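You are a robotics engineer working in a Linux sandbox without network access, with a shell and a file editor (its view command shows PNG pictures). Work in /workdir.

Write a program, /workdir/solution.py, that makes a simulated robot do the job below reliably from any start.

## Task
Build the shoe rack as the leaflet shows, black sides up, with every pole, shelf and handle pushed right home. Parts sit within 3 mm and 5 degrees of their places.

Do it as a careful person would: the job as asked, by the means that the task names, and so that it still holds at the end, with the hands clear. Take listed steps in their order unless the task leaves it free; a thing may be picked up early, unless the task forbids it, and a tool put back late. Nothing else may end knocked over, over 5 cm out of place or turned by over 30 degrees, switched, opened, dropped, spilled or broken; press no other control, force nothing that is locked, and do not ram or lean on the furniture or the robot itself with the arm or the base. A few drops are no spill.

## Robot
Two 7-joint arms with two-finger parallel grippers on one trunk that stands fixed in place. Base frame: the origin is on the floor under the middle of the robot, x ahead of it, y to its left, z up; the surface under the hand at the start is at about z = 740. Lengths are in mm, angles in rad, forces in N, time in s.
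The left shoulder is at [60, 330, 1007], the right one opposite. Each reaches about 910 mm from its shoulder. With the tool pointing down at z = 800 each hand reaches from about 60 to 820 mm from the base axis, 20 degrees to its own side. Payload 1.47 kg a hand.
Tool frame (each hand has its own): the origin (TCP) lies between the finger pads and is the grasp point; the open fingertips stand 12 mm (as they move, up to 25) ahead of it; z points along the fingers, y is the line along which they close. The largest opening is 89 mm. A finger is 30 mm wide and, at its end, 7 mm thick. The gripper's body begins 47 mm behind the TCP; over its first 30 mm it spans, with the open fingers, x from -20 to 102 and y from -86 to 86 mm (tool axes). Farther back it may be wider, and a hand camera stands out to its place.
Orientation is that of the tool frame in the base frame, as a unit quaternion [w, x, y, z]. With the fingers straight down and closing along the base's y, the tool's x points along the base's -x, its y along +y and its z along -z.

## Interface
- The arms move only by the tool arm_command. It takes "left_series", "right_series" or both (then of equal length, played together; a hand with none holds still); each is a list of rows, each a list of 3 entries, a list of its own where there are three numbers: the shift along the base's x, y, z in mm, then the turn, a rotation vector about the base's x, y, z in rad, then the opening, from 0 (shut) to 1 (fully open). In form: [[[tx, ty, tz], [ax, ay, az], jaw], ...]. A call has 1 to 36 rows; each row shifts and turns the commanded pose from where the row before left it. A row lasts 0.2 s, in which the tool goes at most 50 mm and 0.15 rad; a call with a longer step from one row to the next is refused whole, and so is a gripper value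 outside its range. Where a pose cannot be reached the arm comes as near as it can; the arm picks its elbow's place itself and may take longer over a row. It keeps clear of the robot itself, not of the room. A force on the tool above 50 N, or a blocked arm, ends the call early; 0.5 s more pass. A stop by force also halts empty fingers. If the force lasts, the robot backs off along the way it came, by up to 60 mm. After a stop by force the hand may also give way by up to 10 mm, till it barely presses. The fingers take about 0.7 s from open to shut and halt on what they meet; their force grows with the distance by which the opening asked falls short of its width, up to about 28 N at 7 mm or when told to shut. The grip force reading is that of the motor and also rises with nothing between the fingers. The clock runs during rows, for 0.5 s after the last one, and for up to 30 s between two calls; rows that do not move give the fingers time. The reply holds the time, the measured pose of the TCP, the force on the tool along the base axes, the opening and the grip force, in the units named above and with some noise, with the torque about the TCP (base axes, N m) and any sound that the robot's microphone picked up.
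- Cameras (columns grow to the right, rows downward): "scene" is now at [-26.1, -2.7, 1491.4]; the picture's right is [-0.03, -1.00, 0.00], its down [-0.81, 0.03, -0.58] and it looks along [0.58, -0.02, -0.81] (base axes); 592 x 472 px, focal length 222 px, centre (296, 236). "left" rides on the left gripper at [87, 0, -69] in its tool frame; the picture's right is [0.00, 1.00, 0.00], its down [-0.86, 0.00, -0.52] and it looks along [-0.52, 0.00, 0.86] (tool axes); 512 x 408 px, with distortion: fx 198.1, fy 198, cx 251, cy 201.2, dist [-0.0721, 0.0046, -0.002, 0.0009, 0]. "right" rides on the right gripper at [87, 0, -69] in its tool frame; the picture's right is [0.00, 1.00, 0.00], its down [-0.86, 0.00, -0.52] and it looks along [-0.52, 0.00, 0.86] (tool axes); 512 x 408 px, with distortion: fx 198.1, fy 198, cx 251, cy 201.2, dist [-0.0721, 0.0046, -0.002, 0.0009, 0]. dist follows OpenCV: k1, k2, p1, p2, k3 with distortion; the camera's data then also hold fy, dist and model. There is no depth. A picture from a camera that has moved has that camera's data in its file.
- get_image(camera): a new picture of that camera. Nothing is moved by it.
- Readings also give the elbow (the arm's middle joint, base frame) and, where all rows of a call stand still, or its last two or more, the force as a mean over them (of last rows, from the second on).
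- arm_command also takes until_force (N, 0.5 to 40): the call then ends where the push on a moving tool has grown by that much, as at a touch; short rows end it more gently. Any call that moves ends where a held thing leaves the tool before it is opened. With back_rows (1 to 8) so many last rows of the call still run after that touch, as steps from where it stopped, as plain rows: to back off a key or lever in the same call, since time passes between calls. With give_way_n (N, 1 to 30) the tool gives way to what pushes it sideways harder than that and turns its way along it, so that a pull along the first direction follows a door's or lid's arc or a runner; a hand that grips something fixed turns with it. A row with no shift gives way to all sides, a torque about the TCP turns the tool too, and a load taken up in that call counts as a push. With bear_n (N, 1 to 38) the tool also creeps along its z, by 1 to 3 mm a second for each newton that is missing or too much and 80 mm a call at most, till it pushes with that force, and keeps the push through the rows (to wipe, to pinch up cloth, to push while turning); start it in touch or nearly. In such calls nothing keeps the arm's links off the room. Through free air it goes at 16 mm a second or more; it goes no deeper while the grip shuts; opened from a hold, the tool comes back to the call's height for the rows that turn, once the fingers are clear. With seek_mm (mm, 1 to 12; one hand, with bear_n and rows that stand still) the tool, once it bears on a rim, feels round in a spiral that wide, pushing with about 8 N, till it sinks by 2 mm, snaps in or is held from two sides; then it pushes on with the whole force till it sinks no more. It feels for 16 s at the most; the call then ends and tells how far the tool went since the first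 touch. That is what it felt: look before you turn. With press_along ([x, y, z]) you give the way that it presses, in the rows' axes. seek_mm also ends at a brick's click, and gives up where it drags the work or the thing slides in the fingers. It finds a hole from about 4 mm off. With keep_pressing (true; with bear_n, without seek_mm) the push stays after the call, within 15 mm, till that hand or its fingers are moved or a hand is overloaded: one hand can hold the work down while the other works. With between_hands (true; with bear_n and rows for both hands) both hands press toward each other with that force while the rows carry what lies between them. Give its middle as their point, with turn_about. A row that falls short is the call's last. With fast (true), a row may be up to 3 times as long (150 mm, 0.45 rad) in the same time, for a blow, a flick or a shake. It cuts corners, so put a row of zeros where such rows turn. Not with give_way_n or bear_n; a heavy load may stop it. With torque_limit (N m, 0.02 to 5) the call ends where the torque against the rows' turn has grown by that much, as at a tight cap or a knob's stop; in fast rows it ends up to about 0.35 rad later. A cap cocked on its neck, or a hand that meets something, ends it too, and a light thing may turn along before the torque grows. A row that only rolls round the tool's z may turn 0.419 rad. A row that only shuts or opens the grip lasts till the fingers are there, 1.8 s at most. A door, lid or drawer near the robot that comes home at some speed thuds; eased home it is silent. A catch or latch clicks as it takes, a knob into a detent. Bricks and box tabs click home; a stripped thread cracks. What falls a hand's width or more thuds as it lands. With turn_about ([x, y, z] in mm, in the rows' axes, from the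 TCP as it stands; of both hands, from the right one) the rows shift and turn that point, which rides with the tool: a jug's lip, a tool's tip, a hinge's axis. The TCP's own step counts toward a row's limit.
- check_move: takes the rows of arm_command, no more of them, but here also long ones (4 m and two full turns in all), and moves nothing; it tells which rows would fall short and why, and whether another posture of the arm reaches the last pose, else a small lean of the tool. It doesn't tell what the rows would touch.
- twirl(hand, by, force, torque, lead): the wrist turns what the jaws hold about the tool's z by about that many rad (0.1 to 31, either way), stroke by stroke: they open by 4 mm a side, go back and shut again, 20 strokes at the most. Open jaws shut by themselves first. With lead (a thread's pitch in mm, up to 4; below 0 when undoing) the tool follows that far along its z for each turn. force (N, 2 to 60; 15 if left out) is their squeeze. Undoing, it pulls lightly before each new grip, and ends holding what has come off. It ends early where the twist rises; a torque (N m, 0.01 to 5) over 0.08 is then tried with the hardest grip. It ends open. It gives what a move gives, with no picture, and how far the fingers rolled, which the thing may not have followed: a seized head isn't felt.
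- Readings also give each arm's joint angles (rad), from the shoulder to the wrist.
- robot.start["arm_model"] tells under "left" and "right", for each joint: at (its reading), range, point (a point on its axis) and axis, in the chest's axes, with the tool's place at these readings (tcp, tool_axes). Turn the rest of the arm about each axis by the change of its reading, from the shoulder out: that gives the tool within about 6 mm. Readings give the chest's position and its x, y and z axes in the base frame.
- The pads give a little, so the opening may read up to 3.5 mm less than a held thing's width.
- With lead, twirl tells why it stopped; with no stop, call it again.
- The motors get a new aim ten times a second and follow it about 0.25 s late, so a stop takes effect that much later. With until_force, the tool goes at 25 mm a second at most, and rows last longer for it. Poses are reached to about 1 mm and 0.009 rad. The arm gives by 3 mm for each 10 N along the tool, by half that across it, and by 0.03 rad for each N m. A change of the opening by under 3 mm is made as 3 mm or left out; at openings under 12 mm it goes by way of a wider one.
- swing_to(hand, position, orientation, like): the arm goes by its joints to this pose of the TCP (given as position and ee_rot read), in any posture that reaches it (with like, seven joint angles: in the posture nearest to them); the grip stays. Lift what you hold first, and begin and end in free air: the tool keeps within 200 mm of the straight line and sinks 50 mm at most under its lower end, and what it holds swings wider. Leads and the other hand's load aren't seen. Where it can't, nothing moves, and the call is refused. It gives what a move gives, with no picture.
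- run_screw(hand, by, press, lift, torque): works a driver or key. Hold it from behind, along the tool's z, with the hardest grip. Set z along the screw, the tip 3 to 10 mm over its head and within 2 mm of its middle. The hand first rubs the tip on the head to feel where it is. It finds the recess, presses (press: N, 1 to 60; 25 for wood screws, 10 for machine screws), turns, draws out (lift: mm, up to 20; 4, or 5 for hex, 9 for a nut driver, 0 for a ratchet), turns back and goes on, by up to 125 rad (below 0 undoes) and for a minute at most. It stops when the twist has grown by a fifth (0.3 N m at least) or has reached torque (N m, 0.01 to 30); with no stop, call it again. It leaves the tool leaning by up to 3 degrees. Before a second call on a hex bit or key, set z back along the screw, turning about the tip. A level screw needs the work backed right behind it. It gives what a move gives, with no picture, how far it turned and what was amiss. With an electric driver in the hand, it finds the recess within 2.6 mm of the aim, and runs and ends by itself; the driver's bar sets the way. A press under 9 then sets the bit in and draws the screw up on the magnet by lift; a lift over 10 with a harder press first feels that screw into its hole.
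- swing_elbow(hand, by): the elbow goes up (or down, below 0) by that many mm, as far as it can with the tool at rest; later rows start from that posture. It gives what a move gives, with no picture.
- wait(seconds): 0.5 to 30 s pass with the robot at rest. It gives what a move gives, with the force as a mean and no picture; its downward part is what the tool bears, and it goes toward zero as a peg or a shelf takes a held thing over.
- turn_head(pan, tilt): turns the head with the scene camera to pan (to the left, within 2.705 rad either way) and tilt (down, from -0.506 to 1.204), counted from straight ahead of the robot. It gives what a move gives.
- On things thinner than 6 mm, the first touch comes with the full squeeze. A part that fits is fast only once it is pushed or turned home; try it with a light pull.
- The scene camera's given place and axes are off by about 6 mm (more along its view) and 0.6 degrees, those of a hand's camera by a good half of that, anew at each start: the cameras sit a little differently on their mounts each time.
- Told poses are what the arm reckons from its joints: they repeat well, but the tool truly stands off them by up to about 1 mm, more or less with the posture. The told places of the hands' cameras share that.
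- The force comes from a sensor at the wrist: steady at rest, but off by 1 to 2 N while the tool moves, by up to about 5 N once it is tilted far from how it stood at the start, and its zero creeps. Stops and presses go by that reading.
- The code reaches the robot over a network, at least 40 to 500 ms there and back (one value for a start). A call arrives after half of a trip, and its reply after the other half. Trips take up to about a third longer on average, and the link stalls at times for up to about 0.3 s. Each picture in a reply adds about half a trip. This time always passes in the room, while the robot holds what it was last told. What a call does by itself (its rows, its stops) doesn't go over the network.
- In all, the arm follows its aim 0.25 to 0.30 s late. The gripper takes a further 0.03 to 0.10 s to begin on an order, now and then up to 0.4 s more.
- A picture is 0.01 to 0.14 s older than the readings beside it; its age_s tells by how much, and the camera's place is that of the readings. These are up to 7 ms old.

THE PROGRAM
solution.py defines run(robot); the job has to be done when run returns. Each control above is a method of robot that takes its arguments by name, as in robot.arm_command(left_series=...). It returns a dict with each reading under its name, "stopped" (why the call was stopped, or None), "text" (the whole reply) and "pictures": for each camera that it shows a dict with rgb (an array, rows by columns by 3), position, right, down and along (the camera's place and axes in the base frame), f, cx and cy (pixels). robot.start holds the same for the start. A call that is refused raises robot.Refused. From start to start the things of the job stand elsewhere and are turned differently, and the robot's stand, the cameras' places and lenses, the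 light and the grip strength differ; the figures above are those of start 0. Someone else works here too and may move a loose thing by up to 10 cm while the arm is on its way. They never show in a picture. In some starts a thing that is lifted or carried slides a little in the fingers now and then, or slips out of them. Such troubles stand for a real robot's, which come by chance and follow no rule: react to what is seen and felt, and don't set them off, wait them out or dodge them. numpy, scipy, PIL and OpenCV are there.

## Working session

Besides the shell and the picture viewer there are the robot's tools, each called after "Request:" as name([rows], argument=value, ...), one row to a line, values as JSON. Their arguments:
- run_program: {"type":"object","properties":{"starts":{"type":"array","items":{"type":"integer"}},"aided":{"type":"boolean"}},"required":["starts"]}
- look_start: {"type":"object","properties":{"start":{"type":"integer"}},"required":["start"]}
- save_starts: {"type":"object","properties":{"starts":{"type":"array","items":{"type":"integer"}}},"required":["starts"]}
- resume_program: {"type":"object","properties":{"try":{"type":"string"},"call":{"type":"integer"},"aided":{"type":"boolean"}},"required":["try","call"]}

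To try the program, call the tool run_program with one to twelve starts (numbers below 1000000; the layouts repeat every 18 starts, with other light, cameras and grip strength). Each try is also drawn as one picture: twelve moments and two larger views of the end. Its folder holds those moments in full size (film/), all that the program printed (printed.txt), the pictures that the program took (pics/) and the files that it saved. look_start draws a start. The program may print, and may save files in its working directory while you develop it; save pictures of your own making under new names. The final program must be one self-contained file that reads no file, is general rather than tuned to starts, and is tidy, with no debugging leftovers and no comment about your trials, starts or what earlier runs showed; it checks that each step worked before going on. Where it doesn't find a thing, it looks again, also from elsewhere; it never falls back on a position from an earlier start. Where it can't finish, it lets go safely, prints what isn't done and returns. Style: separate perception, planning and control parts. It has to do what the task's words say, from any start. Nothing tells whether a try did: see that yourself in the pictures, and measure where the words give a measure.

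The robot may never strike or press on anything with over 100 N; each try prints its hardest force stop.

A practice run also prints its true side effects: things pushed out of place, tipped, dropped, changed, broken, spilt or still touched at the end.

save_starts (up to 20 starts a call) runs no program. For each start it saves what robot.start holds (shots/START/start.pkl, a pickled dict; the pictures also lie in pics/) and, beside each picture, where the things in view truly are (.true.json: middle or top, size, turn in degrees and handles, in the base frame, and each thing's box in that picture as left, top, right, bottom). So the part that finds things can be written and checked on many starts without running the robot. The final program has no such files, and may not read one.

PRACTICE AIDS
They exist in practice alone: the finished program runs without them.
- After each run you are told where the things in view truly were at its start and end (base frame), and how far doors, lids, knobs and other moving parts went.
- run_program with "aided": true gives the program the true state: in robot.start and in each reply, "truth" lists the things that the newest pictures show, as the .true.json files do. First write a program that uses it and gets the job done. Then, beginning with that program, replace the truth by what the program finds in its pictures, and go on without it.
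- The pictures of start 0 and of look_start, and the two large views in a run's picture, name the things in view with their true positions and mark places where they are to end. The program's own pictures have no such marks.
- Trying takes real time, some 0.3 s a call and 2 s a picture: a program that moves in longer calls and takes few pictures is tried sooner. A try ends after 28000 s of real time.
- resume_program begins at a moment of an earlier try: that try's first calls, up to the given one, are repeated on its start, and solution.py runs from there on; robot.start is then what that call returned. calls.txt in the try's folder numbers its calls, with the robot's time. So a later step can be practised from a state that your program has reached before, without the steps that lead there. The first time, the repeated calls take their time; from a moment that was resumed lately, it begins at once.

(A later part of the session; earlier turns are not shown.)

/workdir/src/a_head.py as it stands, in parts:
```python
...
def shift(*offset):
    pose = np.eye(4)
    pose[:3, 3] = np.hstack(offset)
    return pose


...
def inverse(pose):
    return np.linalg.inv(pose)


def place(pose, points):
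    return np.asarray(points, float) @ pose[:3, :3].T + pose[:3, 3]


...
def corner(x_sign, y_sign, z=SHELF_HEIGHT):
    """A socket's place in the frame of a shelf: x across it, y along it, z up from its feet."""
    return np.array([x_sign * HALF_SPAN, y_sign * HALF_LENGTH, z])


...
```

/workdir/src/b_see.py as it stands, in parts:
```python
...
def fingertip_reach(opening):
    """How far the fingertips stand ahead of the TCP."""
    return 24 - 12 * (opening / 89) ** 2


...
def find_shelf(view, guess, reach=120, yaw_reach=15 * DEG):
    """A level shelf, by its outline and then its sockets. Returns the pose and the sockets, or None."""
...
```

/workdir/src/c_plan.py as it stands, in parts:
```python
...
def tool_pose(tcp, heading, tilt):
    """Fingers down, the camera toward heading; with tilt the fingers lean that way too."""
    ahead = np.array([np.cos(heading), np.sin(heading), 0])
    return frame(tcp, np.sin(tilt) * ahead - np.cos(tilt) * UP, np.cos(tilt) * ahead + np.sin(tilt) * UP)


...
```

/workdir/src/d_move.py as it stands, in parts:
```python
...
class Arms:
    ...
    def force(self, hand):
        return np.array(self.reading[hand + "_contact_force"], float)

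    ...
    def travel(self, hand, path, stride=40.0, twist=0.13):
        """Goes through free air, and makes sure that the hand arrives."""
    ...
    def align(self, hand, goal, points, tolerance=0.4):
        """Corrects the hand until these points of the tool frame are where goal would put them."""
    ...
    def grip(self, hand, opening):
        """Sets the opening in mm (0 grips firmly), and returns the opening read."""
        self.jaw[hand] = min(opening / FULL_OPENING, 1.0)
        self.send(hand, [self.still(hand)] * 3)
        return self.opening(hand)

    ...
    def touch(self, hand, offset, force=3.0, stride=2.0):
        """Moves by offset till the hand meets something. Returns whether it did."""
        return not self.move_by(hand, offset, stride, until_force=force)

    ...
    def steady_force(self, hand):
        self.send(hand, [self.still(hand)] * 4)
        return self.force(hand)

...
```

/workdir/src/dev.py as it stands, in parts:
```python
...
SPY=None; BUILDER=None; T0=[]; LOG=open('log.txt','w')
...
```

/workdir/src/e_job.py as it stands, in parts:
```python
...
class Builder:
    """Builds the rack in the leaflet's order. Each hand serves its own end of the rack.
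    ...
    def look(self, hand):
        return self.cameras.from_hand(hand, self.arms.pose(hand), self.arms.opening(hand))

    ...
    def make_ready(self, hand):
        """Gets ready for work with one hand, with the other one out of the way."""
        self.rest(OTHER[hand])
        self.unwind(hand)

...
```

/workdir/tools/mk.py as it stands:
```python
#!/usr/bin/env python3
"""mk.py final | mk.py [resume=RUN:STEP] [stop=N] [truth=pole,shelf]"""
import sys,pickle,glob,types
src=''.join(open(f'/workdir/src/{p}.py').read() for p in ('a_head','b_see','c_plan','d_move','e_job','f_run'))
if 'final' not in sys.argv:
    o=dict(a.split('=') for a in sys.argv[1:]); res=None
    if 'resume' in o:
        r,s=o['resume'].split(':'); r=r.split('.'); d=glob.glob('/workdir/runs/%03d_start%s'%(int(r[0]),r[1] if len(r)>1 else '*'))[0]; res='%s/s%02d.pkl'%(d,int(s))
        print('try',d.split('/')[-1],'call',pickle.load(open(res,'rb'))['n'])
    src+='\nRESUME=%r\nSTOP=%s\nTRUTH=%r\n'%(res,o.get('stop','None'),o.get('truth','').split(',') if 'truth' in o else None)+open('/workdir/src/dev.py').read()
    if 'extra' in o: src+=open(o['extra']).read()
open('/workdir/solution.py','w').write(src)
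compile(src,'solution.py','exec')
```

```bash
cd /workdir; cat src/dev.py tools/t.py tools/lg.py tmp/x_drop.py; cat tools/up.py
```

```text
# ---------------------------------------------------------------- development harness
import pickle, os, time, traceback, functools
np.set_printoptions(precision=1, suppress=True, linewidth=200)
class Spy:
    def __init__(s, robot): s.r=robot; s.n=0; s.start=robot.start; s.Refused=robot.Refused; s.npic=0; s.t=0; s.truth=None
    def __getattr__(s, name):
        f=getattr(s.r,name)
        def g(**kw):
            s.n+=1; r=f(**kw)
            if 'truth' in r: s.truth=r['truth']
            if not T0 and s.truth and name=='get_image': T0.extend(s.truth)
            s.t=r.get('clock',s.t)
            if name!='get_image':
                for l in r['text'].split('\n'):
                    if not l.startswith(('clock','left_','right_','chest','head pan','left joints allow','right joints allow','stops so far')) and 'changed by as much as was asked' not in l: log('  >>',l[:200])
            return r
        return g
SPY=None; BUILDER=None; T0=[]; LOG=open('log.txt','w')
def log(*a): print('[%d|%.0f]'%(SPY.n,SPY.t),*a,file=LOG,flush=True)
def fmt(v):
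    if isinstance(v,np.ndarray) and v.shape==(4,4):
        return '<%.1f %.1f %.1f y%.2f z(%.3f %.3f %.3f)>'%(*v[:3,3],yaw_of(v)/DEG,*v[:3,2])
    if isinstance(v,(tuple,list)): return '('+', '.join(fmt(x) for x in v)+')'
    if isinstance(v,dict): return '{'+', '.join('%s:%s'%(k,fmt(x)) for k,x in v.items())+'}'
    if isinstance(v,(float,np.floating)): return '%.3f'%v
    if isinstance(v,View): return 'V%s'%getattr(v,'id','')
    if callable(v): return getattr(v,'__name__','f')
    return str(v)
def trace(name,owner=None,args=False,after=None):
    f=getattr(owner,name) if owner else globals()[name]
    @functools.wraps(f)
    def g(*a,**k):
        r=f(*a,**k)
        log(name,fmt(a[1 if owner else 0:]) if args else '','->',fmt(r),after(*a) if after else '')
        return r
    if owner: setattr(owner,name,g)
    else: globals()[name]=g
def swivel(s,hand):
    m=SPY.start['arm_model'][hand]; q=s.reading[hand+'_joint angles']; T=np.eye(4)
    for a,p,at,qq in list(zip(m['axis'],m['point'],m['at'],q))[:4]: T=T@turn(unit(a)*(qq-at),np.array(p))
    S=np.array(m['point'][0]); W=place(T,m['point'][5])-S; E=place(T,m['point'][3])-S; w=unit(W); e=unit(E-w*(E@w)); up=unit(UP-w*w[2])
    return SIDE[hand]*np.arctan2(e@np.cross(up,w),e@up)/DEG
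def armstate(s,hand,*a):
    r=s.reading; return '%s at %s F%s T%s o%.1f j3 %.2f j7 %.2f sw%.0f'%(hand,fmt(s.pose(hand)),s.force(hand),r[hand+'_wrist_torque'],s.opening(hand),r[hand+'_joint angles'][2],r[hand+'_joint angles'][6],swivel(s,hand))+(' other %s'%s.force(OTHER[hand]) if abs(s.force(OTHER[hand])[2])>5 else '')
for n in [n for n in list(globals()) if n.startswith('find_') and n!='find_bore']+['solve_mount']: trace(n)
for n in ('travel','align','grip','touch','press','ease_off','steady_force','swing_to','raise_elbow'): trace(n,Arms,after=armstate)
trace('best_stance',Planner); trace('best_hold',Planner); trace('end_is_on_poles',Builder); trace('track_rack',Builder); trace('press_home',Builder)
_route=Planner.route
def route(s,hand,start,goal,opening,load=None,ignore=()):
    r=_route(s,hand,start,goal,opening,load,ignore); path=[start]+r
    ps=np.array([blend(a,b,k/12) for a,b in zip(path,path[1:]) for k in range(13)])
    log('route',[tuple(np.round(origin_of(p)).astype(int).tolist()) for p in r],'gap %.0f stretch %.0f'%(s.gaps(hand,ps,opening,load,ignore).min(),s.stretch(hand,ps).max())); return r
Planner.route=route
_vinit=View.__init__
def vinit(s,picture,pose=None):
    _vinit(s,picture,pose); s.picture=picture; s.id=SPY.n
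View.__init__=vinit
def saveview(v,name,**kw):
    p={k:x for k,x in v.picture.items() if k!='rgb'}
    cv2.imwrite('v%04d.png'%v.id,v.picture['rgb'][:,:,::-1]); pickle.dump(dict(picture=p,pose=v.pose,name=name,truth=SPY.truth,**kw),open('v%04d.pkl'%v.id,'wb')); log('view',v.id,name)
    for h in HANDS:
      l=BUILDER and BUILDER.arms.load[h]
      if l and SPY.truth:
        kind,mid={'hole':('pole',(0,0,79)),'slot':('panel',(0,0,-60)),'spare':('shelf',(0,0,23)),'spare handle':('handle',(25,0,0))}.get(l.source[0],('pole',(0,0,79)))
        c=place(BUILDER.arms.pose(h)@l.pose,mid); ts=[t for t in SPY.truth if t['name'].endswith(kind)]
        if ts:
            t=min(ts,key=lambda t:np.linalg.norm(t['centre']-c)); log('   HELD',kind,'truth-belief',np.array(t['centre'])-c,'tilt',t['tilt'],'yaw',t['yaw'])
    if SPY.truth and TRUTH: log('   truth',' '.join('%s%s|%s,%s'%(t['name'].split()[-1][:2],[int(c) for c in t['centre']],t['yaw'],t['tilt']) for t in SPY.truth if t['name'].split()[-1] in TRUTH and not any(u['name']==t['name'] and np.linalg.norm(np.subtract(u['centre'],t['centre']))<4 for u in T0)))
_fh=Cameras.from_hand; _ov=Cameras.overview
def fh(s,hand,tool,opening):
    v=_fh(s,hand,tool,opening); saveview(v,hand,tool=tool,opening=opening); return v
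def ov(s,*a):
    v=_ov(s,*a); saveview(v,'scene'); return v
Cameras.from_hand=fh; Cameras.overview=ov
def getstate(b):
    return dict(layout=b.layout.__dict__,aim=b.arms.aim,jaw=b.arms.jaw,load={h:l and l.__dict__ for h,l in b.arms.load.items()},reading={k:v for k,v in b.arms.reading.items() if k not in('pictures','truth')},
      cameras={k:v for k,v in b.cameras.__dict__.items() if k!='robot'},own={k:v for k,v in b.__dict__.items() if k not in('arms','cameras','layout','planner','robot','steps')},n=SPY.n)
def restore_loads(b,st):
    for h,l in st.get('load',{}).items():
        if l: b.arms.load[h]=Load.__new__(Load); b.arms.load[h].__dict__.update(l)
def run(robot):
    global SPY,BUILDER
    SPY=Spy(robot); first=0
    if RESUME:
        st=pickle.load(open(RESUME,'rb')); SPY.start=st['start']; first=st['step']; SPY.n=st['n']
    b=BUILDER=Builder(SPY)
    if RESUME:
        b.layout.__dict__.update(st['layout']); b.arms.aim=st['aim']; b.arms.jaw=st['jaw']; b.arms.reading=st['reading']; restore_loads(b,st); b.cameras.__dict__.update(st['cameras']); b.__dict__.update(st['own'])
    t0=time.process_time(); steps=b.steps()
    def wrap(i,name,method):
        def g(*a):
            if not os.path.exists('s%02d.pkl'%i): pickle.dump(dict(getstate(b),start=SPY.start,step=i),open('s%02d.pkl'%i,'wb'))
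            log('=====',i,name)
            try: return method(*a)
            except Exception as e:
                log('EXC',traceback.format_exc()[-900:] if not isinstance(e,Mishap) else repr(e)); print('(step',i,'call %d)'%SPY.n,end=' '); raise
        return g
    todo=[(name,wrap(i,name,m),a) for i,(name,m,a) in enumerate(steps)][first:STOP]
    b.steps=lambda: todo
    if STOP: b.withdraw=lambda hand: None
    nsteps=len(todo)
    print('NOT DONE',b.build()[:1])
    pickle.dump(dict(getstate(b),start=SPY.start,step=first+nsteps),open('s%02d.pkl'%(first+nsteps),'wb'))
    print('calls',SPY.n,'clock',SPY.t,'cpu %.0f'%(time.process_time()-t0))
import sys,pickle,glob,time,json
import numpy as np, cv2
from scipy.spatial.transform import Rotation
def loadsrc(g,parts=('a_head','b_see')):
    for p in parts: exec(compile(open(f'/workdir/src/{p}.py').read(),p,'exec'),g)
def draw(view,rgb,items,scale=3,crop=None,inv=np.linalg.inv):
    im=cv2.resize(rgb[:,:,::-1],None,fx=scale,fy=scale,interpolation=cv2.INTER_CUBIC)
    m=cv2.resize(np.isnan(view.layers[...,0]).astype(np.uint8),None,fx=scale,fy=scale,interpolation=cv2.INTER_NEAREST)
    cs,_=cv2.findContours(m,cv2.RETR_LIST,cv2.CHAIN_APPROX_NONE); cv2.drawContours(im,cs,-1,(255,128,0),1)
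    for k,(outline,pose) in enumerate(items):
        T=inv(pose); rows=outline(T[:3,:3]@view.eye+T[:3,3])
        uv=(view.project(rows[:,:3]@pose[:3,:3].T+pose[:3,3])+0.5)*scale-0.5
        for u,v in uv:
            if abs(u)<9999 and abs(v)<9999: cv2.circle(im,(int(u*16),int(v*16)),16,[(0,0,255),(0,255,0),(0,255,255),(255,0,255)][k%4],-1,cv2.LINE_AA,4)
    if crop: im=im[crop[1]*scale:crop[3]*scale,crop[0]*scale:crop[2]*scale]
    return im
def montage(ims,out,width=1800):
    H=max(i.shape[0] for i in ims); W=max(i.shape[1] for i in ims)
    ims=[cv2.copyMakeBorder(i,0,H-i.shape[0],0,W-i.shape[1],0) for i in ims]
    nc=max(1,min(len(ims),width//W))
    while len(ims)%nc: ims.append(ims[0]*0)
    cv2.imwrite(out,np.vstack([np.hstack(ims[i:i+nc]) for i in range(0,len(ims),nc)]))
def rundir(run):
    r=str(run).split('.'); return glob.glob('/workdir/runs/%03d_start%s'%(int(r[0]),r[1] if len(r)>1 else '*'))[0]
def loadview(g,run,n):
    d=rundir(run); m=pickle.load(open('%s/v%04d.pkl'%(d,n),'rb'))
    p=dict(m['picture'],rgb=cv2.imread('%s/v%04d.png'%(d,n))[:,:,::-1].copy()); v=g['View'](p,m['pose']); v.rgb=p['rgb']; v.meta=m
    if 'tool' in m: v.tool=m['tool']; v.hide_gripper(v.tool,m['opening'])
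    return v
def loadstate(run,step):
    return pickle.load(open(rundir(run)+'/s%02d.pkl'%step,'rb'))
#!/usr/bin/env python3
"""lg.py RUN [from_step [to_step]] [-g regex] [-v regex] : compact log"""
import sys,glob,re
a=sys.argv[1:]; g=v=None
if '-g' in a: i=a.index('-g'); g=a[i+1]; del a[i:i+2]
if '-v' in a: i=a.index('-v'); v=a[i+1]; del a[i:i+2]
r_=a[0].split('.'); d=glob.glob('/workdir/runs/%03d_start%s'%(int(r_[0]),r_[1] if len(r_)>1 else '*'))[0]; lo=int(a[1]) if len(a)>1 else 0; hi=int(a[2]) if len(a)>2 else 999
step=-1
for l in open(d+'/log.txt'):
    m=re.search(r'===== (\d+)',l)
    if m: step=int(m.group(1))
    if not lo<=step<=hi: continue
    if not m and ((g and not re.search(g,l)) or (v and re.search(v,l))): continue
    l=re.sub(r' T\[[^\]]*\]','',l); l=re.sub(r' j3 \S+ j7 \S+','',l); l=l.replace('  -> None','').replace(' z(0.000 0.000 1.000)','').replace('  ->',' ->'); l=re.sub(r'\|\d+\]',']',l); l=re.sub(r' +',' ',l)
    print(l.rstrip()[:230])

_slide=Builder.slide_panel_on
def slide(s,hand,storey):
    rng=np.random.default_rng(int(abs(SPY.start['pictures']['scene']['position'][0])*1000)%100000+(hand=='left'))
    want=1
    if storey!=want: return _slide(s,hand,storey)
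    layout,arms,load,side=s.layout,s.arms,s.arms.load[hand],SIDE[hand]
    goal=layout.rack_end(storey,side)@shift(0,side*45,PANEL_HEIGHT+POLE_LENGTH-SOCKET_DEPTH+18)@inverse(load.pose)
    path=s.planner.route(hand,arms.aim[hand],goal,2,load.balls(),[load.source]); rows=[]
    for g in path:
        o,r=difference(arms.aim[hand],g); n=int(max(np.linalg.norm(o)/40,np.linalg.norm(r)/.13))+1
        rows+=[[(o/n).tolist(),(r/n).tolist(),0.0] for _ in range(n)]+[arms.still(hand)]; arms.aim[hand]=g
    k=int(rng.integers(0,len(rows))); arms.load[hand]=None; arms.jaw[hand]=0.3
    for r in rows[k:]: r[2]=0.3
    log('DROP',storey,k,len(rows)); arms.send(hand,rows); arms.grip(hand,80)
    layout.full_slots[hand].remove(load.source[2])
    mid=(origin_of(layout.rack_end(0,side))+origin_of(layout.slot(*load.source[1:])))/2
    for dx,dy in ((0,-130),(0,0),(0,130),(-130,130),(-130,0),(-130,-130)):
        eye=np.array([mid[0]+dx,mid[1]+side*dy,1130+130*storey])
        def pose_for(h,t): return [tool_pose(eye,h,t)@shift(-CAMERA_IN_TOOL)]
        s.go(hand,s.planner.within_reach(hand,pose_for(*s.planner.best_stance(hand,eye,pose_for,80,tilts_near(25,20,45),swings=(0,-20,20)))[0]))
        s.look(hand)
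    p=[t for t in SPY.truth if t['name'].endswith('panel') and t['centre'][1]*side>layout.rack[1,3]*side]
    print('DROP',hand,storey,k,len(rows),'end',origin_of(layout.rack_end(0,side))[:2],[(t['centre'],t['yaw'],t['tilt']) for t in p if abs(t['centre'][2]-812)>1.5 and abs(t['centre'][2]-846)>1.5 or t['tilt']>1])
    pickle.dump(dict(getstate(s),start=SPY.start,slot=load.source),open('drop_%s.pkl'%hand,'wb'))
    if hand=='left': raise SystemExit
Builder.slide_panel_on=slide
_run=run
def run(robot):
    try: _run(robot)
    except SystemExit: pass
import sys,cv2,numpy as np
# up.py out scale [rot] files...
out=sys.argv[1]; sc=float(sys.argv[2]); ims=[]
for f in sys.argv[3:]:
    crop=None
    if ':' in f: f,c=f.split(':'); crop=[int(v) for v in c.split(',')]
    im=cv2.imread(f)
    if crop: im=im[crop[1]:crop[3],crop[0]:crop[2]]
    if im.shape[1]!=592 or crop: im=im[::-1,::-1] if 'scene' not in f and 'film' not in f else im
    ims.append(cv2.resize(im,None,fx=sc,fy=sc,interpolation=cv2.INTER_CUBIC))
H=max(i.shape[0] for i in ims); W=max(i.shape[1] for i in ims)
ims=[cv2.copyMakeBorder(i,0,H-i.shape[0],0,W-i.shape[1],0) for i in ims]
nc=max(1,min(len(ims),1700//W))
while len(ims)%nc: ims.append(ims[0]*0)
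cv2.imwrite(out,np.vstack([np.hstack(ims[i:i+nc]) for i in range(0,len(ims),nc)]))
```

```bash
cd /workdir; cat solution.py | head -60; ls runs/056_start98; tools/lg.py 55.98 9 9 | head -70
```

```text
import numpy as np, cv2
def run(robot):
    def pic(n,r=None):
        g=robot.get_image(camera='left'); cv2.imwrite('p%s.png'%n,g['pictures']['left']['rgb'][:,:,::-1])
        t=[(t['centre'],t['tilt'],t['foot_top_z']) for t in g['truth'] if t['name'].endswith('shelf') and t['centre'][2]>850]
        print(n,g['left_position'],g['left_opening'],g['left_contact_force'],g['left_finger_force'],t)
    def mv(d,j,n=1): return robot.arm_command(left_series=[[[x/n for x in d],[0,0,0],j/89]]*n+[[[0,0,0],[0,0,0],j/89]]*2)
    pic(0)
    mv([0,3.5,17.6],19,5); pic(1)
    mv([0,0,0],24); pic(2)
    mv([0,0,0],30); pic(3)
    mv([0,0,0],40); pic(4)
calls.txt
film
film.png
p0.png
pics
printed.txt
solution.py
[217] ===== 9 shelf 2
[217] best_stance -> (0.310, 0.349)
[217] route [(397, -222, 1146)] gap 193 stretch 464
[218] travel right at <347.7 -342.3 1162.6 y-5.66 z(0.166 0.012 -0.986)> F[-0.7 0.2 0.5] o24.1 sw2
[219] travel right at <395.9 -222.0 1145.0 y17.53 z(0.323 0.100 -0.941)> F[-1.4 0.1 0.5] o24.1 sw-7
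[220] grip -> 59.900 right at <396.1 -222.7 1144.9 y17.63 z(0.323 0.102 -0.941)> F[-0.9 0. 0.1] o59.9 sw-7
[220] best_stance -> (-0.410, 0.349)
[220] route [(395, 184, 1146)] gap 50 stretch 404
[221] travel left at <395.1 183.5 1146.4 y-23.56 z(0.312 -0.135 -0.940)> F[ 0.1 0.1 -0.9] o24.1 sw-4
[222] grip -> 59.900 left at <395.5 183.4 1146.5 y-23.41 z(0.310 -0.135 -0.941)> F[ 0.2 -0.4 -0.7] o59.9 sw-4
[223] view 223 left
[223] find_sockets -> {}
[223] find_sockets -> {}
[223] find_sockets -> {}
[223] find_held_shelf
[223] end_is_on_poles -> False
[224] view 224 left
[224] find_on_table -> (<477.7 -23.2 740.0 y0.87>, 0.822)
[224] find_shelf_outline -> (<477.7 -23.0 740.0 y0.85>, 0.757)
[224] find_rack_end -> (<477.6 -23.9 740.0 y0.62>, 0.994)
[224] track_rack -> 2.073
[224] route [(300, 416, 1180)] gap 198 stretch 457
[225] travel left at <348.4 299.9 1163.2 y-1.06 z(0.167 -0.046 -0.985)> F[-0.2 -0.6 -0.7] o59.9 sw4
[226] travel left at <300.2 416.1 1180.3 y20.15 z(-0.005 -0.009 -1.000)> F[ 0.2 -0.5 -0.9] o59.9 sw16
[226] route [(265, 420, 890)] gap 83 stretch 457
[227] travel left at <283.0 417.6 1035.7 y55.71 z(0.042 0.130 -0.991)> F[ 0. -0.2 -0.2] o59.9 sw2
[228] travel left at <264.8 420.5 890.1 y92.66 z(-0.006 0.258 -0.966)> F[ 0.1 -0.1 -0.2] o59.9 sw-15
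[229] view 229 left
[229] find_on_table -> (<468.2 454.0 740.0 y91.88>, 0.646)
[229] find_shelf_outline -> (<480.8 454.4 740.0 y91.77>, 0.464)
[229] find_sockets -> {(-1, 1):[281.5 346.8 786. ], (1, 1):[275. 549.5 786. ]}
[229] find_shelf -> (<481.1 454.7 740.0 y91.84>, {(-1, 1):[281.5 346.8 786. ], (1, 1):[275. 549.5 786. ]})
[229] best_hold -> <0.0 206.7 47.6 y0.00 z(0.000 -0.208 -0.978)>
[230] grip -> 22.700 left at <264.9 420.4 890.5 y92.34 z(-0.004 0.257 -0.967)> F[ 0.1 0. -0.2] o22.7 sw-15
[230] route [(270, 448, 809)] gap 43 stretch 178
[231] travel left at <270.6 448.6 809.7 y92.06 z(0.211 -0.002 -0.977)> F[ 0.1 0.1 -0.6] o22.7 sw26
[232] >> left hand out of reach, approached as far as the arm can: row 1
[232] raise_elbow left at <270.7 448.6 809.8 y92.00 z(0.211 0.001 -0.977)> F[ 0.3 -0.1 -0.6] o22.7 sw26
[233] >> left hand out of reach, approached as far as the arm can: row 1
[233] raise_elbow left at <270.7 448.7 809.8 y92.00 z(0.211 0.001 -0.977)> F[ 0.3 -0.1 -0.6] o22.7 sw26
[234] view 234 left
[234] find_sockets -> {(1, 1):[275.5 549.8 786. ], (-1, 1):[281.3 346.2 786. ]}
[238] align left at <270.9 448.5 809.6 y92.08 z(0.211 0.001 -0.977)> F[-0.3 -0.3 -0.9] o22.7 sw26
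[239] touch -> True left at <275.9 449.0 785.2 y92.08 z(0.211 0.001 -0.977)> F[-0.1 -0.7 -1. ] o22.7 sw20
[240] grip -> 14.000 left at <275.7 448.9 785.3 y92.00 z(0.205 0.001 -0.979)> F[-1.9 -1. 3.9] o14.0 sw20
[242] travel left at <275.9 448.6 997.0 y92.07 z(0.300 0.004 -0.954)> F[ 0.1 -0.3 -2.3] o14.0 sw46
[243] view 243 right
[243] HELD shelf truth-belief [0.5 0.2 1. ] tilt 6 yaw -178.0
[243] find_on_table -> (<479.0 -33.8 740.0 y1.02>, 0.853)
[243] find_shelf_outline -> (<478.7 -20.4 740.0 y1.01>, 0.645)
[243] find_rack_end -> (<479.3 -20.9 740.0 y0.86>, 0.875)
[243] track_rack -> 3.486
[244] travel left at <476.3 182.2 997.2 y1.51 z(0.008 -0.304 -0.953)> F[-0.1 -0.5 -1.7] o14.0 sw13
[245] view 245 right
[245] HELD shelf truth-belief [ 0.5 -1.6 1. ] tilt 6 yaw 91.0
[245] find_sockets -> {(-1, -1):[ 385.1 -228. 1041.3], (1, -1):[ 587.9 -222.4 1043.8]}
[245] find_held_shelf -> <482.0 -28.3 975.3 y1.58 z(-0.015 0.106 0.994)>
[247] view 247 right
[247] HELD shelf truth-belief [-0.5 -1.3 -0.3] tilt 0 yaw 91.0
[247] find_sockets -> {(-1, -1):[ 381.9 -228.6 986.4], (1, -1):[ 584.7 -224.7 990.1]}
[247] find_held_shelf -> <480.2 -23.7 942.2 y1.11 z(-0.018 -0.000 1.000)>
[249] view 249 right
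[249] HELD shelf truth-belief [-0.2 -1.1 -0.4] tilt 0 yaw 91.0
[249] find_sockets -> {(-1, -1):[ 382. -228.7 976.8], (1, -1):[ 584.8 -224.8 979.6]}
[249] find_held_shelf -> <480.2 -23.6 933.0 y1.09 z(-0.014 -0.004 1.000)>
[254] align left at <476.1 183.1 977.7 y0.57 z(0.001 -0.195 -0.981)> F[ 0.1 -0.1 -1.6] o14.0 sw9
[255] touch -> True left at <476.6 183.4 966.7 y0.65 z(-0.005 -0.197 -0.980)> F[-0.1 -0.1 -0.1] o14.0 sw8
[256] view 256 right
[256] HELD shelf truth-belief [-0.2 -0.9 0.8] tilt 0 yaw 91.0
[256] find_sockets -> {(-1, -1):[ 379.8 -227.1 968.7], (1, -1):[ 582.7 -224.8 969.3]}Traceback (most recent call last):
  File "/workdir/tools/lg.py", line 15, in <module>
    print(l.rstrip()[:230])
    ~~~~~^^^^^^^^^^^^^^^^^^
BrokenPipeError: [Errno 32] Broken pipe
```

```bash
cd /workdir; tools/lg.py 55.98 9 9 | sed -n 70,130p; cat > solution.py <<'EOF'
import numpy as np, cv2
def run(robot):
    def pic(n):
        r=robot.wait(seconds=0.6)
        g=robot.get_image(camera='left'); cv2.imwrite('p%s.png'%n,g['pictures']['left']['rgb'][:,:,::-1])
        h=robot.get_image(camera='right'); cv2.imwrite('q%s.png'%n,h['pictures']['right']['rgb'][:,:,::-1])
        t=[(t['centre'],t['tilt'],t.get('foot_top_z')) for t in g['truth'] if t['name'].endswith('shelf') and t['centre'][2]>850]
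        print(n,r['left_position'],r['left_opening'],r['left_contact_force'],r['left_finger_force'],t)
    def mv(d,j,n=1): return robot.arm_command(left_series=[[[x/n for x in d],[0,0,0],j/89]]*n+[[[0,0,0],[0,0,0],j/89]]*2)
    pic(0)
    mv([0,3.5,17.6],19,5); pic(1)
    mv([0,0,0],24); pic(2)
    mv([0,0,0],30); pic(3)
    mv([0,0,0],40); pic(4)
EOF
```

```text
[256] find_sockets -> {(-1, -1):[ 379.8 -227.1 968.7], (1, -1):[ 582.7 -224.8 969.3]}
[256] find_held_shelf -> <479.1 -23.0 922.8 y0.66 z(-0.003 0.001 1.000)>
[256] end_is_on_poles -> True
[257] touch -> False left at <477.6 182.7 966.5 y0.65 z(-0.005 -0.199 -0.980)> F[-0.1 0.1 7.3] o14.0 sw8
[259] grip -> 19.300 left at <477.4 181.6 966.5 y0.65 z(-0.005 -0.193 -0.981)> F[-0.1 -0.3 -0.9] o19.3 sw8
[261] grip -> 14.800 left at <477.3 185.4 983.6 y0.65 z(-0.005 -0.195 -0.981)> F[ 0.4 -0.8 -0.5] o14.8 sw9
[263] grip -> 17.100 left at <477.3 182.3 966.9 y0.65 z(-0.005 -0.195 -0.981)> F[-0.1 -0.4 -0.9] o17.1 sw8
[265] grip -> 14.300 left at <477.5 185.5 983.6 y0.54 z(-0.005 -0.189 -0.982)> F[ 0. -0.6 -0.5] o14.3 sw9
[267] grip -> 21.300 left at <477.4 182.1 966.4 y0.54 z(-0.005 -0.195 -0.981)> F[ 0.2 -0.1 -0.7] o21.3 sw8
[269] grip -> 14.300 left at <477.3 185.8 983.7 y0.54 z(-0.005 -0.191 -0.982)> F[ 0.2 -0.5 -0.2] o14.3 sw9
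[271] grip -> 17.900 left at <477.3 182.0 966.2 y0.54 z(-0.005 -0.197 -0.980)> F[ 0. 0. -0.5] o17.9 sw8
[273] grip -> 14.300 left at <477.2 185.7 983.6 y0.54 z(-0.005 -0.191 -0.982)> F[-0.2 -0.4 -0.3] o14.3 sw9
[273] EXC Mishap('the shelf did not come off the fingers')
[273] ===== 9 shelf 2
[273] route [(300, 418, 1180)] gap 53 stretch 457
[274] travel left at <299.9 416.7 1180.2 y20.15 z(-0.003 0.006 -1.000)> F[ 0.1 -0.1 -2. ] o14.3 sw52
[275] >> left hand out of reach, approached as far as the arm can: row 1
[275] raise_elbow left at <300.2 416.7 1180.5 y20.04 z(-0.003 0.006 -1.000)> F[-0.3 -0.4 -1.7] o14.3 sw22
[275] best_stance -> (0.309, 0.349)
[275] route [(401, -221, 1146)] gap 199 stretch 400
[276] travel right at <399.3 -221.9 1144.9 y17.63 z(0.323 0.102 -0.941)> F[-1.2 0.4 -0.1] o59.9 sw-7
[277] grip -> 59.900 right at <399.3 -221.9 1145.0 y17.63 z(0.323 0.102 -0.941)> F[-1.3 0.3 0. ] o59.9 sw-7
[277] best_stance -> (-0.407, 0.349)
[277] route [(398, 184, 1146)] gap 193 stretch 457
[278] travel left at <348.2 299.9 1163.4 y-1.45 z(0.173 -0.036 -0.984)> F[-0.2 0.2 -1.4] o14.3 sw9
[279] travel left at <397.8 182.7 1146.2 y-23.14 z(0.317 -0.129 -0.939)> F[ 0.1 0. -1.4] o14.3 sw-0
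[280] grip -> 59.600 left at <397.6 183.5 1146.1 y-23.11 z(0.320 -0.136 -0.938)> F[ 0.1 0. -1. ] o59.6 sw0
[281] view 281 left
[281] find_sockets -> {(-1, 1):[382.3 176.9 907.3], (1, 1):[584.1 176. 906.1]}
[281] find_held_shelf -> <482.3 -31.1 891.0 y-0.26 z(0.007 0.147 0.989)>
[281] end_is_on_poles -> False
[282] view 282 left
[282] find_on_table -> (<482.3 -21.8 740.0 y-0.01>, 0.840)
[282] find_shelf_outline -> (<482.3 -21.8 740.0 y-0.04>, 0.846)
[282] find_rack_end -> (<482.2 -21.7 740.0 y-0.35>, 0.982)
[282] track_rack -> 3.340
[282] route [(300, 418, 1180)] gap 198 stretch 457
[283] travel left at <348.7 300.0 1162.8 y-1.30 z(0.173 -0.042 -0.984)> F[ 0.3 -0.2 -1.2] o59.6 sw9
[284] travel left at <299.5 417.4 1180.0 y20.28 z(0.004 0.001 -1.000)> F[ 0. 0. -0.6] o59.6 sw22
[284] route [(279, 428, 890)] gap 83 stretch 457
[285] travel left at <288.9 421.6 1034.9 y55.53 z(0.038 0.133 -0.990)> F[ 0. -0.2 -0.1] o59.6 sw8
[286] travel left at <278.7 426.5 890.0 y91.76 z(-0.013 0.263 -0.965)> F[ 0.3 -0.3 -0.3] o59.6 sw-8
[287] view 287 left
[287] find_on_table -> (<517.7 330.1 740.0 y97.66>, 0.181)
[287] find_shelf_outline -> (<517.1 335.5 740.0 y98.92>, 0.051)
[287] find_sockets -> {}
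[287] find_shelf
[287] route [(380, 431, 1070)] gap 83 stretch 388
[288] travel left at <380.5 429.3 1070.0 y91.69 z(-0.011 0.262 -0.965)> F[ 0. -0.5 -0.2] o59.6 sw-8
[289] view 289 left
[289] find_on_table -> (<522.2 330.3 740.0 y89.98>, 0.389)
[289] find_shelf_outline -> (<534.4 328.2 740.0 y89.95>, 0.251)
[289] find_sockets -> {}
[289] find_shelf
[289] route [(279, 428, 890)] gap 83 stretch 388
[290] travel left at <279.0 427.4 890.2 y91.70 z(-0.010 0.263 -0.965)> F[-0.4 -0.4 -0.3] o59.6 sw-8
[291] view 291 left
[291] find_on_table -> (<520.1 330.5 740.0 y96.61>, 0.182)
[291] find_shelf_outline -> (<520.1 329.8 740.0 y97.25>, 0.045)
[291] find_sockets -> {}
[291] find_shelf
```

Request:
resume_program(try="055_start98", call=259, aided=true)

```text
start 98: the program ran to its end; ended at 448 s after 19 calls; force stops 0; side effects: none; picture: runs/057_start98/film.png
truly, at the start (base frame, mm): cloth shelf middle [476.0, -22.0, 763.0], turned -90.0 degrees; cloth shelf middle [481.0, 455.0, 763.0], turned -178.0 degrees; cloth shelf middle [501.0, -504.0, 763.0], turned 2.0 degrees; steel pole middle [715.0, 141.0, 825.0], turned -98.0 degrees; steel pole middle [710.0, 90.0, 825.0], turned -98.0 degrees; steel pole middle [701.0, 44.0, 825.0], turned -98.0 degrees; steel pole middle [694.0, -7.0, 825.0], turned -98.0 degrees; sleeved panel middle [475.0, 251.0, 812.0], turned -92.0 degrees; sleeved panel middle [551.0, -276.0, 812.0], turned -89.0 degrees; steel pole middle [687.0, -56.0, 825.0], turned -98.0 degrees; steel pole middle [683.0, -104.0, 825.0], turned -98.0 degrees; steel pole middle [677.0, -158.0, 825.0], turned -98.0 degrees; steel pole middle [670.0, -205.0, 825.0], turned -98.0 degrees; sleeved panel middle [476.0, 301.0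, 812.0], turned -92.0 degrees; sleeved panel middle [552.0, -326.0, 812.0], turned -89.0 degrees; rack handle middle [285.0, 97.0, 748.0], turned 3.0 degrees
truly, at the end (base frame, mm): cloth shelf middle [479.0, -26.0, 763.0], turned -89.0 degrees; cloth shelf middle [479.0, -27.0, 944.0], turned 91.0 degrees; cloth shelf middle [501.0, -504.0, 763.0], turned 2.0 degrees; steel pole middle [715.0, 140.0, 825.0], turned -98.0 degrees; steel pole middle [711.0, 90.0, 825.0], turned -98.0 degrees; steel pole middle [375.0, 175.0, 850.0], turned -65.0 degrees; sleeved panel middle [477.0, 175.0, 846.0], turned -90.0 degrees; sleeved panel middle [481.0, -228.0, 846.0], turned -89.0 degrees; steel pole middle [677.0, -157.0, 825.0], turned -98.0 degrees; steel pole middle [670.0, -205.0, 825.0], turned -98.0 degrees; sleeved panel middle [476.0, 301.0, 812.0], turned -92.0 degrees; sleeved panel middle [552.0, -326.0, 812.0], turned -89.0 degrees; rack handle middle [285.0, 97.0, 748.0], turned 3.0 degrees; rack handle middle [308.0, -156.0, 748.0], turned 1.0 degrees; peg board middle [475.0, 276.0, 760.0], turned -92.0 degrees; pole block middle [693.0, -31.0, 760.0], turned -98.0 degrees
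0 [477.2, 181.8, 966.5] 19.3 [-0.2, -0.3, -0.6] 0.0 [([479.0, -28.0, 944.0], 0, [921.0, 968.0])]
1 [477.2, 185.1, 983.8] 19.3 [0.2, -0.9, -1.3] 0.3 [([479.0, -22.0, 954.0], 3, [921.0, 986.0])]
2 [477.2, 185.2, 983.5] 24.4 [-0.1, -0.4, -1.4] 0.1 [([479.0, -25.0, 954.0], 3, [921.0, 987.0])]
3 [477.3, 185.5, 983.7] 29.7 [-0.2, 0.0, -1.2] 0.0 [([479.0, -27.0, 954.0], 3, [921.0, 987.0])]
4 [477.3, 185.8, 984.2] 39.5 [-0.1, 0.1, -0.4] 0.0 [([479.0, -27.0, 944.0], 0, [921.0, 968.0])]
```

```bash
cd /workdir/runs/057_start98; python3 /workdir/tools/up.py /workdir/tmp/m.png 3 p0.png:170,130,350,290 p1.png:170,130,350,290 p2.png:170,130,350,290 p3.png:170,130,350,290 p4.png:170,130,350,290; ls film
```

```text
00_429s.png
01_429s.png
02_429s.png
03_429s.png
04_429s.png
05_429s.png
06_448s.png
07_448s.png
08_448s.png
09_448s.png
10_448s.png
11_448s.png
```

View /workdir/tmp/m.png

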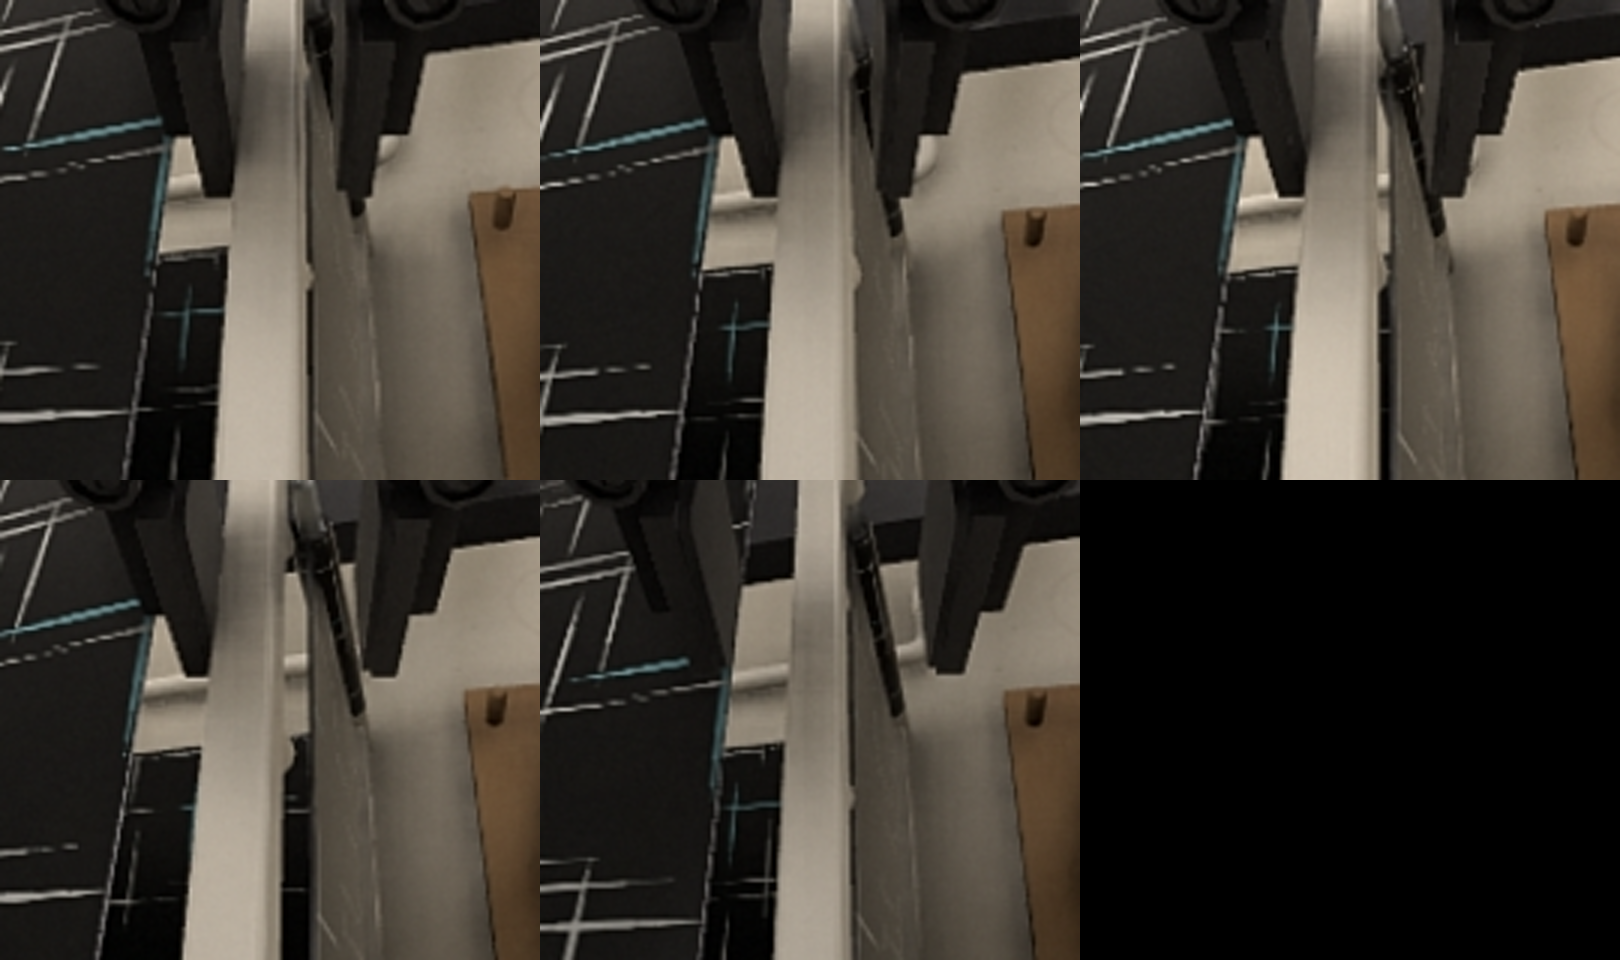

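```bash
cd /workdir; cat > tmp/x_probe.py <<'EOF'

def probe(s,hand):
    layout, arms, side, source = s.layout, s.arms, SIDE[hand], ("spare", hand)
    s.make_ready(hand)
    for k in range(2):
        s.go(hand, layout.spare_shelves[hand] @ tool_pose(corner(-0.2, side, 150), 0, 15 * DEG))
        shelf=layout.spare_shelves[hand]=find_shelf(s.look(hand), layout.spare_shelves[hand])[0]
    o=arms.grip(hand,50); tipz=fingertip_reach(o)
    face=np.array([0,side*o/2,tipz])   # inner finger's pad face, tip
    T=tool_pose((0,0,0),0,0)
    if place(T,face)[1]*side>0: face[1]*=-1
    for y in (203,198,196.5,195.5,194.5,193.5,192.5,191.5,190,188,186,183,175,150):
        pose=shelf@shift(np.array([0,side*y,42])-place(T,face))@T
        s.go(hand,pose,[source]) if y==203 else arms.travel(hand,[pose],10.)
        arms.align(hand,pose,face,0.3)
        free=arms.steady_force(hand)
        hit=arms.touch(hand,-30*UP,2.0,1.5)
        p=place(inverse(shelf)@arms.pose(hand),face)
        f=arms.force(hand)-free
        s.look(hand)
        arms.travel(hand,[shift((42-p[2])*UP)@arms.pose(hand)],6.)
        t=[(t['centre'],t['tilt']) for t in SPY.truth if t['name'].endswith('shelf') and np.linalg.norm(t['centre'][:2]-shelf[:2,3])<50]
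        print(y,hit,p,f,t)
_steps=Builder.steps
Builder.steps=lambda s:_steps(s)[:2]+[('probe',lambda h:probe(s,h),('left',))]
EOF
tools/mk.py stop=3 extra=tmp/x_probe.py
```

```text
(no output)
```

Request:
run_program(starts=[98], aided=true)

```text
start 98: the program crashed; ended at 0 s after 0 calls; force stops 0; side effects: none; picture: runs/058_start98/film.png
truly, at the start (base frame, mm): cloth shelf middle [476.0, -22.0, 763.0], turned -90.0 degrees; cloth shelf middle [481.0, 455.0, 763.0], turned -178.0 degrees; cloth shelf middle [501.0, -504.0, 763.0], turned 2.0 degrees; steel pole middle [715.0, 141.0, 825.0], turned -98.0 degrees; steel pole middle [710.0, 90.0, 825.0], turned -98.0 degrees; steel pole middle [701.0, 44.0, 825.0], turned -98.0 degrees; steel pole middle [694.0, -7.0, 825.0], turned -98.0 degrees; sleeved panel middle [475.0, 251.0, 812.0], turned -92.0 degrees; sleeved panel middle [551.0, -276.0, 812.0], turned -89.0 degrees; steel pole middle [687.0, -56.0, 825.0], turned -98.0 degrees; steel pole middle [683.0, -104.0, 825.0], turned -98.0 degrees; steel pole middle [677.0, -158.0, 825.0], turned -98.0 degrees; steel pole middle [670.0, -205.0, 825.0], turned -98.0 degrees; sleeved panel middle [476.0, 301.0, 812.0], turned -92.0 degrees; sleeved panel middle [552.0, -326.0, 812.0], turned -89.0 degrees; rack handle middle [285.0, 97.0, 748.0], turned 3.0 degrees
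truly, at the end (base frame, mm): cloth shelf middle [476.0, -22.0, 763.0], turned -90.0 degrees; cloth shelf middle [481.0, 455.0, 763.0], turned -178.0 degrees; cloth shelf middle [501.0, -504.0, 763.0], turned 2.0 degrees; steel pole middle [715.0, 141.0, 825.0], turned -98.0 degrees; steel pole middle [710.0, 90.0, 825.0], turned -98.0 degrees; steel pole middle [701.0, 44.0, 825.0], turned -98.0 degrees; steel pole middle [694.0, -7.0, 825.0], turned -98.0 degrees; sleeved panel middle [475.0, 251.0, 812.0], turned -92.0 degrees; sleeved panel middle [551.0, -276.0, 812.0], turned -89.0 degrees; steel pole middle [687.0, -56.0, 825.0], turned -98.0 degrees; steel pole middle [683.0, -104.0, 825.0], turned -98.0 degrees; steel pole middle [677.0, -158.0, 825.0], turned -98.0 degrees; steel pole middle [670.0, -205.0, 825.0], turned -98.0 degrees; sleeved panel middle [476.0, 301.0, 812.0], turned -92.0 degrees; sleeved panel middle [552.0, -326.0, 812.0], turned -89.0 degrees; rack handle middle [285.0, 97.0, 748.0], turned 3.0 degrees
Traceback (most recent call last):
  File "solution.py", line 1770, in run
    print('NOT DONE',b.build()[:1])
                     ~~~~~~~^^
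  File "solution.py", line 1081, in build
    while steps and self.attempt(*steps[0]):
                    ~~~~~~~~~~~~^^^^^^^^^^^
  File "solution.py", line 1091, in attempt
    method(*arguments)
    ~~~~~~^^^^^^^^^^^^
  File "solution.py", line 1760, in g
    if not os.path.exists('s%02d.pkl'%i): pickle.dump(dict(getstate(b),start=SPY.start,step=i),open('s%02d.pkl'%i,'wb'))
                                          ~~~~~~~~~~~^^^^^^^^^^^^^^^^^^^^^^^^^^^^^^^^^^^^^^^^^^^^^^^^^^^^^^^^^^^^^^^^^^^
AttributeError: Can't get local object 'run.<locals>.<lambda>'
```

```bash
cd /workdir; sed -i "s/'planner','robot','steps')/'planner','robot','steps','withdraw')/" src/dev.py; tools/mk.py stop=3 extra=tmp/x_probe.py
```

```text
(no output)
```

Request:
run_program(starts=[98], aided=true)

```text
start 98: the program crashed; ended at 52 s after 33 calls; force stops 0; side effects: none; picture: runs/059_start98/film.png
truly, at the start (base frame, mm): cloth shelf middle [476.0, -22.0, 763.0], turned -90.0 degrees; cloth shelf middle [481.0, 455.0, 763.0], turned -178.0 degrees; cloth shelf middle [501.0, -504.0, 763.0], turned 2.0 degrees; steel pole middle [715.0, 141.0, 825.0], turned -98.0 degrees; steel pole middle [710.0, 90.0, 825.0], turned -98.0 degrees; steel pole middle [701.0, 44.0, 825.0], turned -98.0 degrees; steel pole middle [694.0, -7.0, 825.0], turned -98.0 degrees; sleeved panel middle [475.0, 251.0, 812.0], turned -92.0 degrees; sleeved panel middle [551.0, -276.0, 812.0], turned -89.0 degrees; steel pole middle [687.0, -56.0, 825.0], turned -98.0 degrees; steel pole middle [683.0, -104.0, 825.0], turned -98.0 degrees; steel pole middle [677.0, -158.0, 825.0], turned -98.0 degrees; steel pole middle [670.0, -205.0, 825.0], turned -98.0 degrees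; sleeved panel middle [476.0, 301.0, 812.0], turned -92.0 degrees; sleeved panel middle [552.0, -326.0, 812.0], turned -89.0 degrees; rack handle middle [285.0, 97.0, 748.0], turned 3.0 degrees
truly, at the end (base frame, mm): cloth shelf middle [476.0, -22.0, 763.0], turned -90.0 degrees; cloth shelf middle [481.0, 455.0, 763.0], turned -178.0 degrees; cloth shelf middle [501.0, -504.0, 763.0], turned 2.0 degrees; steel pole middle [715.0, 141.0, 825.0], turned -98.0 degrees; steel pole middle [710.0, 90.0, 825.0], turned -98.0 degrees; steel pole middle [701.0, 44.0, 825.0], turned -98.0 degrees; steel pole middle [694.0, -7.0, 825.0], turned -98.0 degrees; sleeved panel middle [475.0, 251.0, 812.0], turned -92.0 degrees; sleeved panel middle [551.0, -276.0, 812.0], turned -89.0 degrees; steel pole middle [687.0, -56.0, 825.0], turned -98.0 degrees; steel pole middle [683.0, -104.0, 825.0], turned -98.0 degrees; steel pole middle [677.0, -158.0, 825.0], turned -98.0 degrees; steel pole middle [670.0, -205.0, 825.0], turned -98.0 degrees; sleeved panel middle [476.0, 301.0, 812.0], turned -92.0 degrees; sleeved panel middle [552.0, -326.0, 812.0], turned -89.0 degrees; rack handle middle [285.0, 97.0, 748.0], turned 3.0 degrees
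(step 2 call 33) Traceback (most recent call last):
  File "<frozen runpy>", line 203, in _run_module_as_main
  File "<frozen runpy>", line 88, in _run_code
  File "solution.py", line 1770, in run
    print('NOT DONE',b.build()[:1])
                     ~~~~~~~^^
  File "solution.py", line 1081, in build
    while steps and self.attempt(*steps[0]):
                    ~~~~~~~~~~~~^^^^^^^^^^^
  File "solution.py", line 1091, in attempt
    method(*arguments)
    ~~~~~~^^^^^^^^^^^^
  File "solution.py", line 1762, in g
    try: return method(*a)
                ~~~~~~^^^^
  File "solution.py", line 1797, in <lambda>
    Builder.steps=lambda s:_steps(s)[:2]+[('probe',lambda h:probe(s,h),('left',))]
                                                            ~~~~~^^^^^
  File "solution.py", line 1779, in probe
    shelf=layout.spare_shelves[hand]=find_shelf(s.look(hand), layout.spare_shelves[hand])[0]
                                     ~~~~~~~~~~~~~~~~~~~~~~~~~~~~~~~~~~~~~~~~~~~~~~~~~~~~^^^
TypeError: 'NoneType' object is not subscriptable
```

```bash
cd /workdir; tools/lg.py 59 2 2; python3 tools/up.py tmp/m.png 2 runs/059_start98/v0033.png runs/055_start98/v0229.png
```

```text
[28] ===== 2 probe
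[28] route [(265, 420, 890)] gap 62 stretch 260
[29] travel left at <344.5 325.8 958.6 y27.60 z(0.293 0.132 -0.947)> F[ 0. 0.1 -0.3] o0.0 sw-41
[30] >> left hand out of reach, approached as far as the arm can: row 1
[30] raise_elbow left at <344.7 325.7 958.6 y27.48 z(0.293 0.132 -0.947)> F[-0.1 0.5 -0.4] o0.0 sw-6
[31] travel left at <304.1 372.1 924.0 y59.86 z(0.166 0.239 -0.957)> F[ 0.4 0.5 -0.1] o0.0 sw-15
[32] travel left at <263.3 418.4 889.8 y91.65 z(-0.005 0.259 -0.966)> F[-0.3 0.1 -0.3] o0.0 sw-17
[33] view 33 left
[33] find_on_table -> (<468.6 453.1 740.0 y91.62>, 0.614)
[33] find_shelf_outline -> (<481.2 453.5 740.0 y91.56>, 0.430)
[33] find_sockets -> {(1, 1):[275.7 549.6 786. ]}
[33] find_shelf
[33] EXC Traceback (most recent call last):
 File "solution.py", line 1762, in g
 try: return method(*a)
 ~~~~~~^^^^
 File "solution.py", line 1797, in <lambda>
 Builder.steps=lambda s:_steps(s)[:2]+[('probe',lambda h:probe(s,h),('left',))]
 ~~~~~^^^^^
 File "solution.py", line 1779, in probe
 shelf=layout.spare_shelves[hand]=find_shelf(s.look(hand), layout.spare_shelves[hand])[0]
 ~~~~~~~~~~~~~~~~~~~~~~~~~~~~~~~~~~~~~~~~~~~~~~~~~~~~^^^
TypeError: 'NoneType' object is not subscriptable
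```

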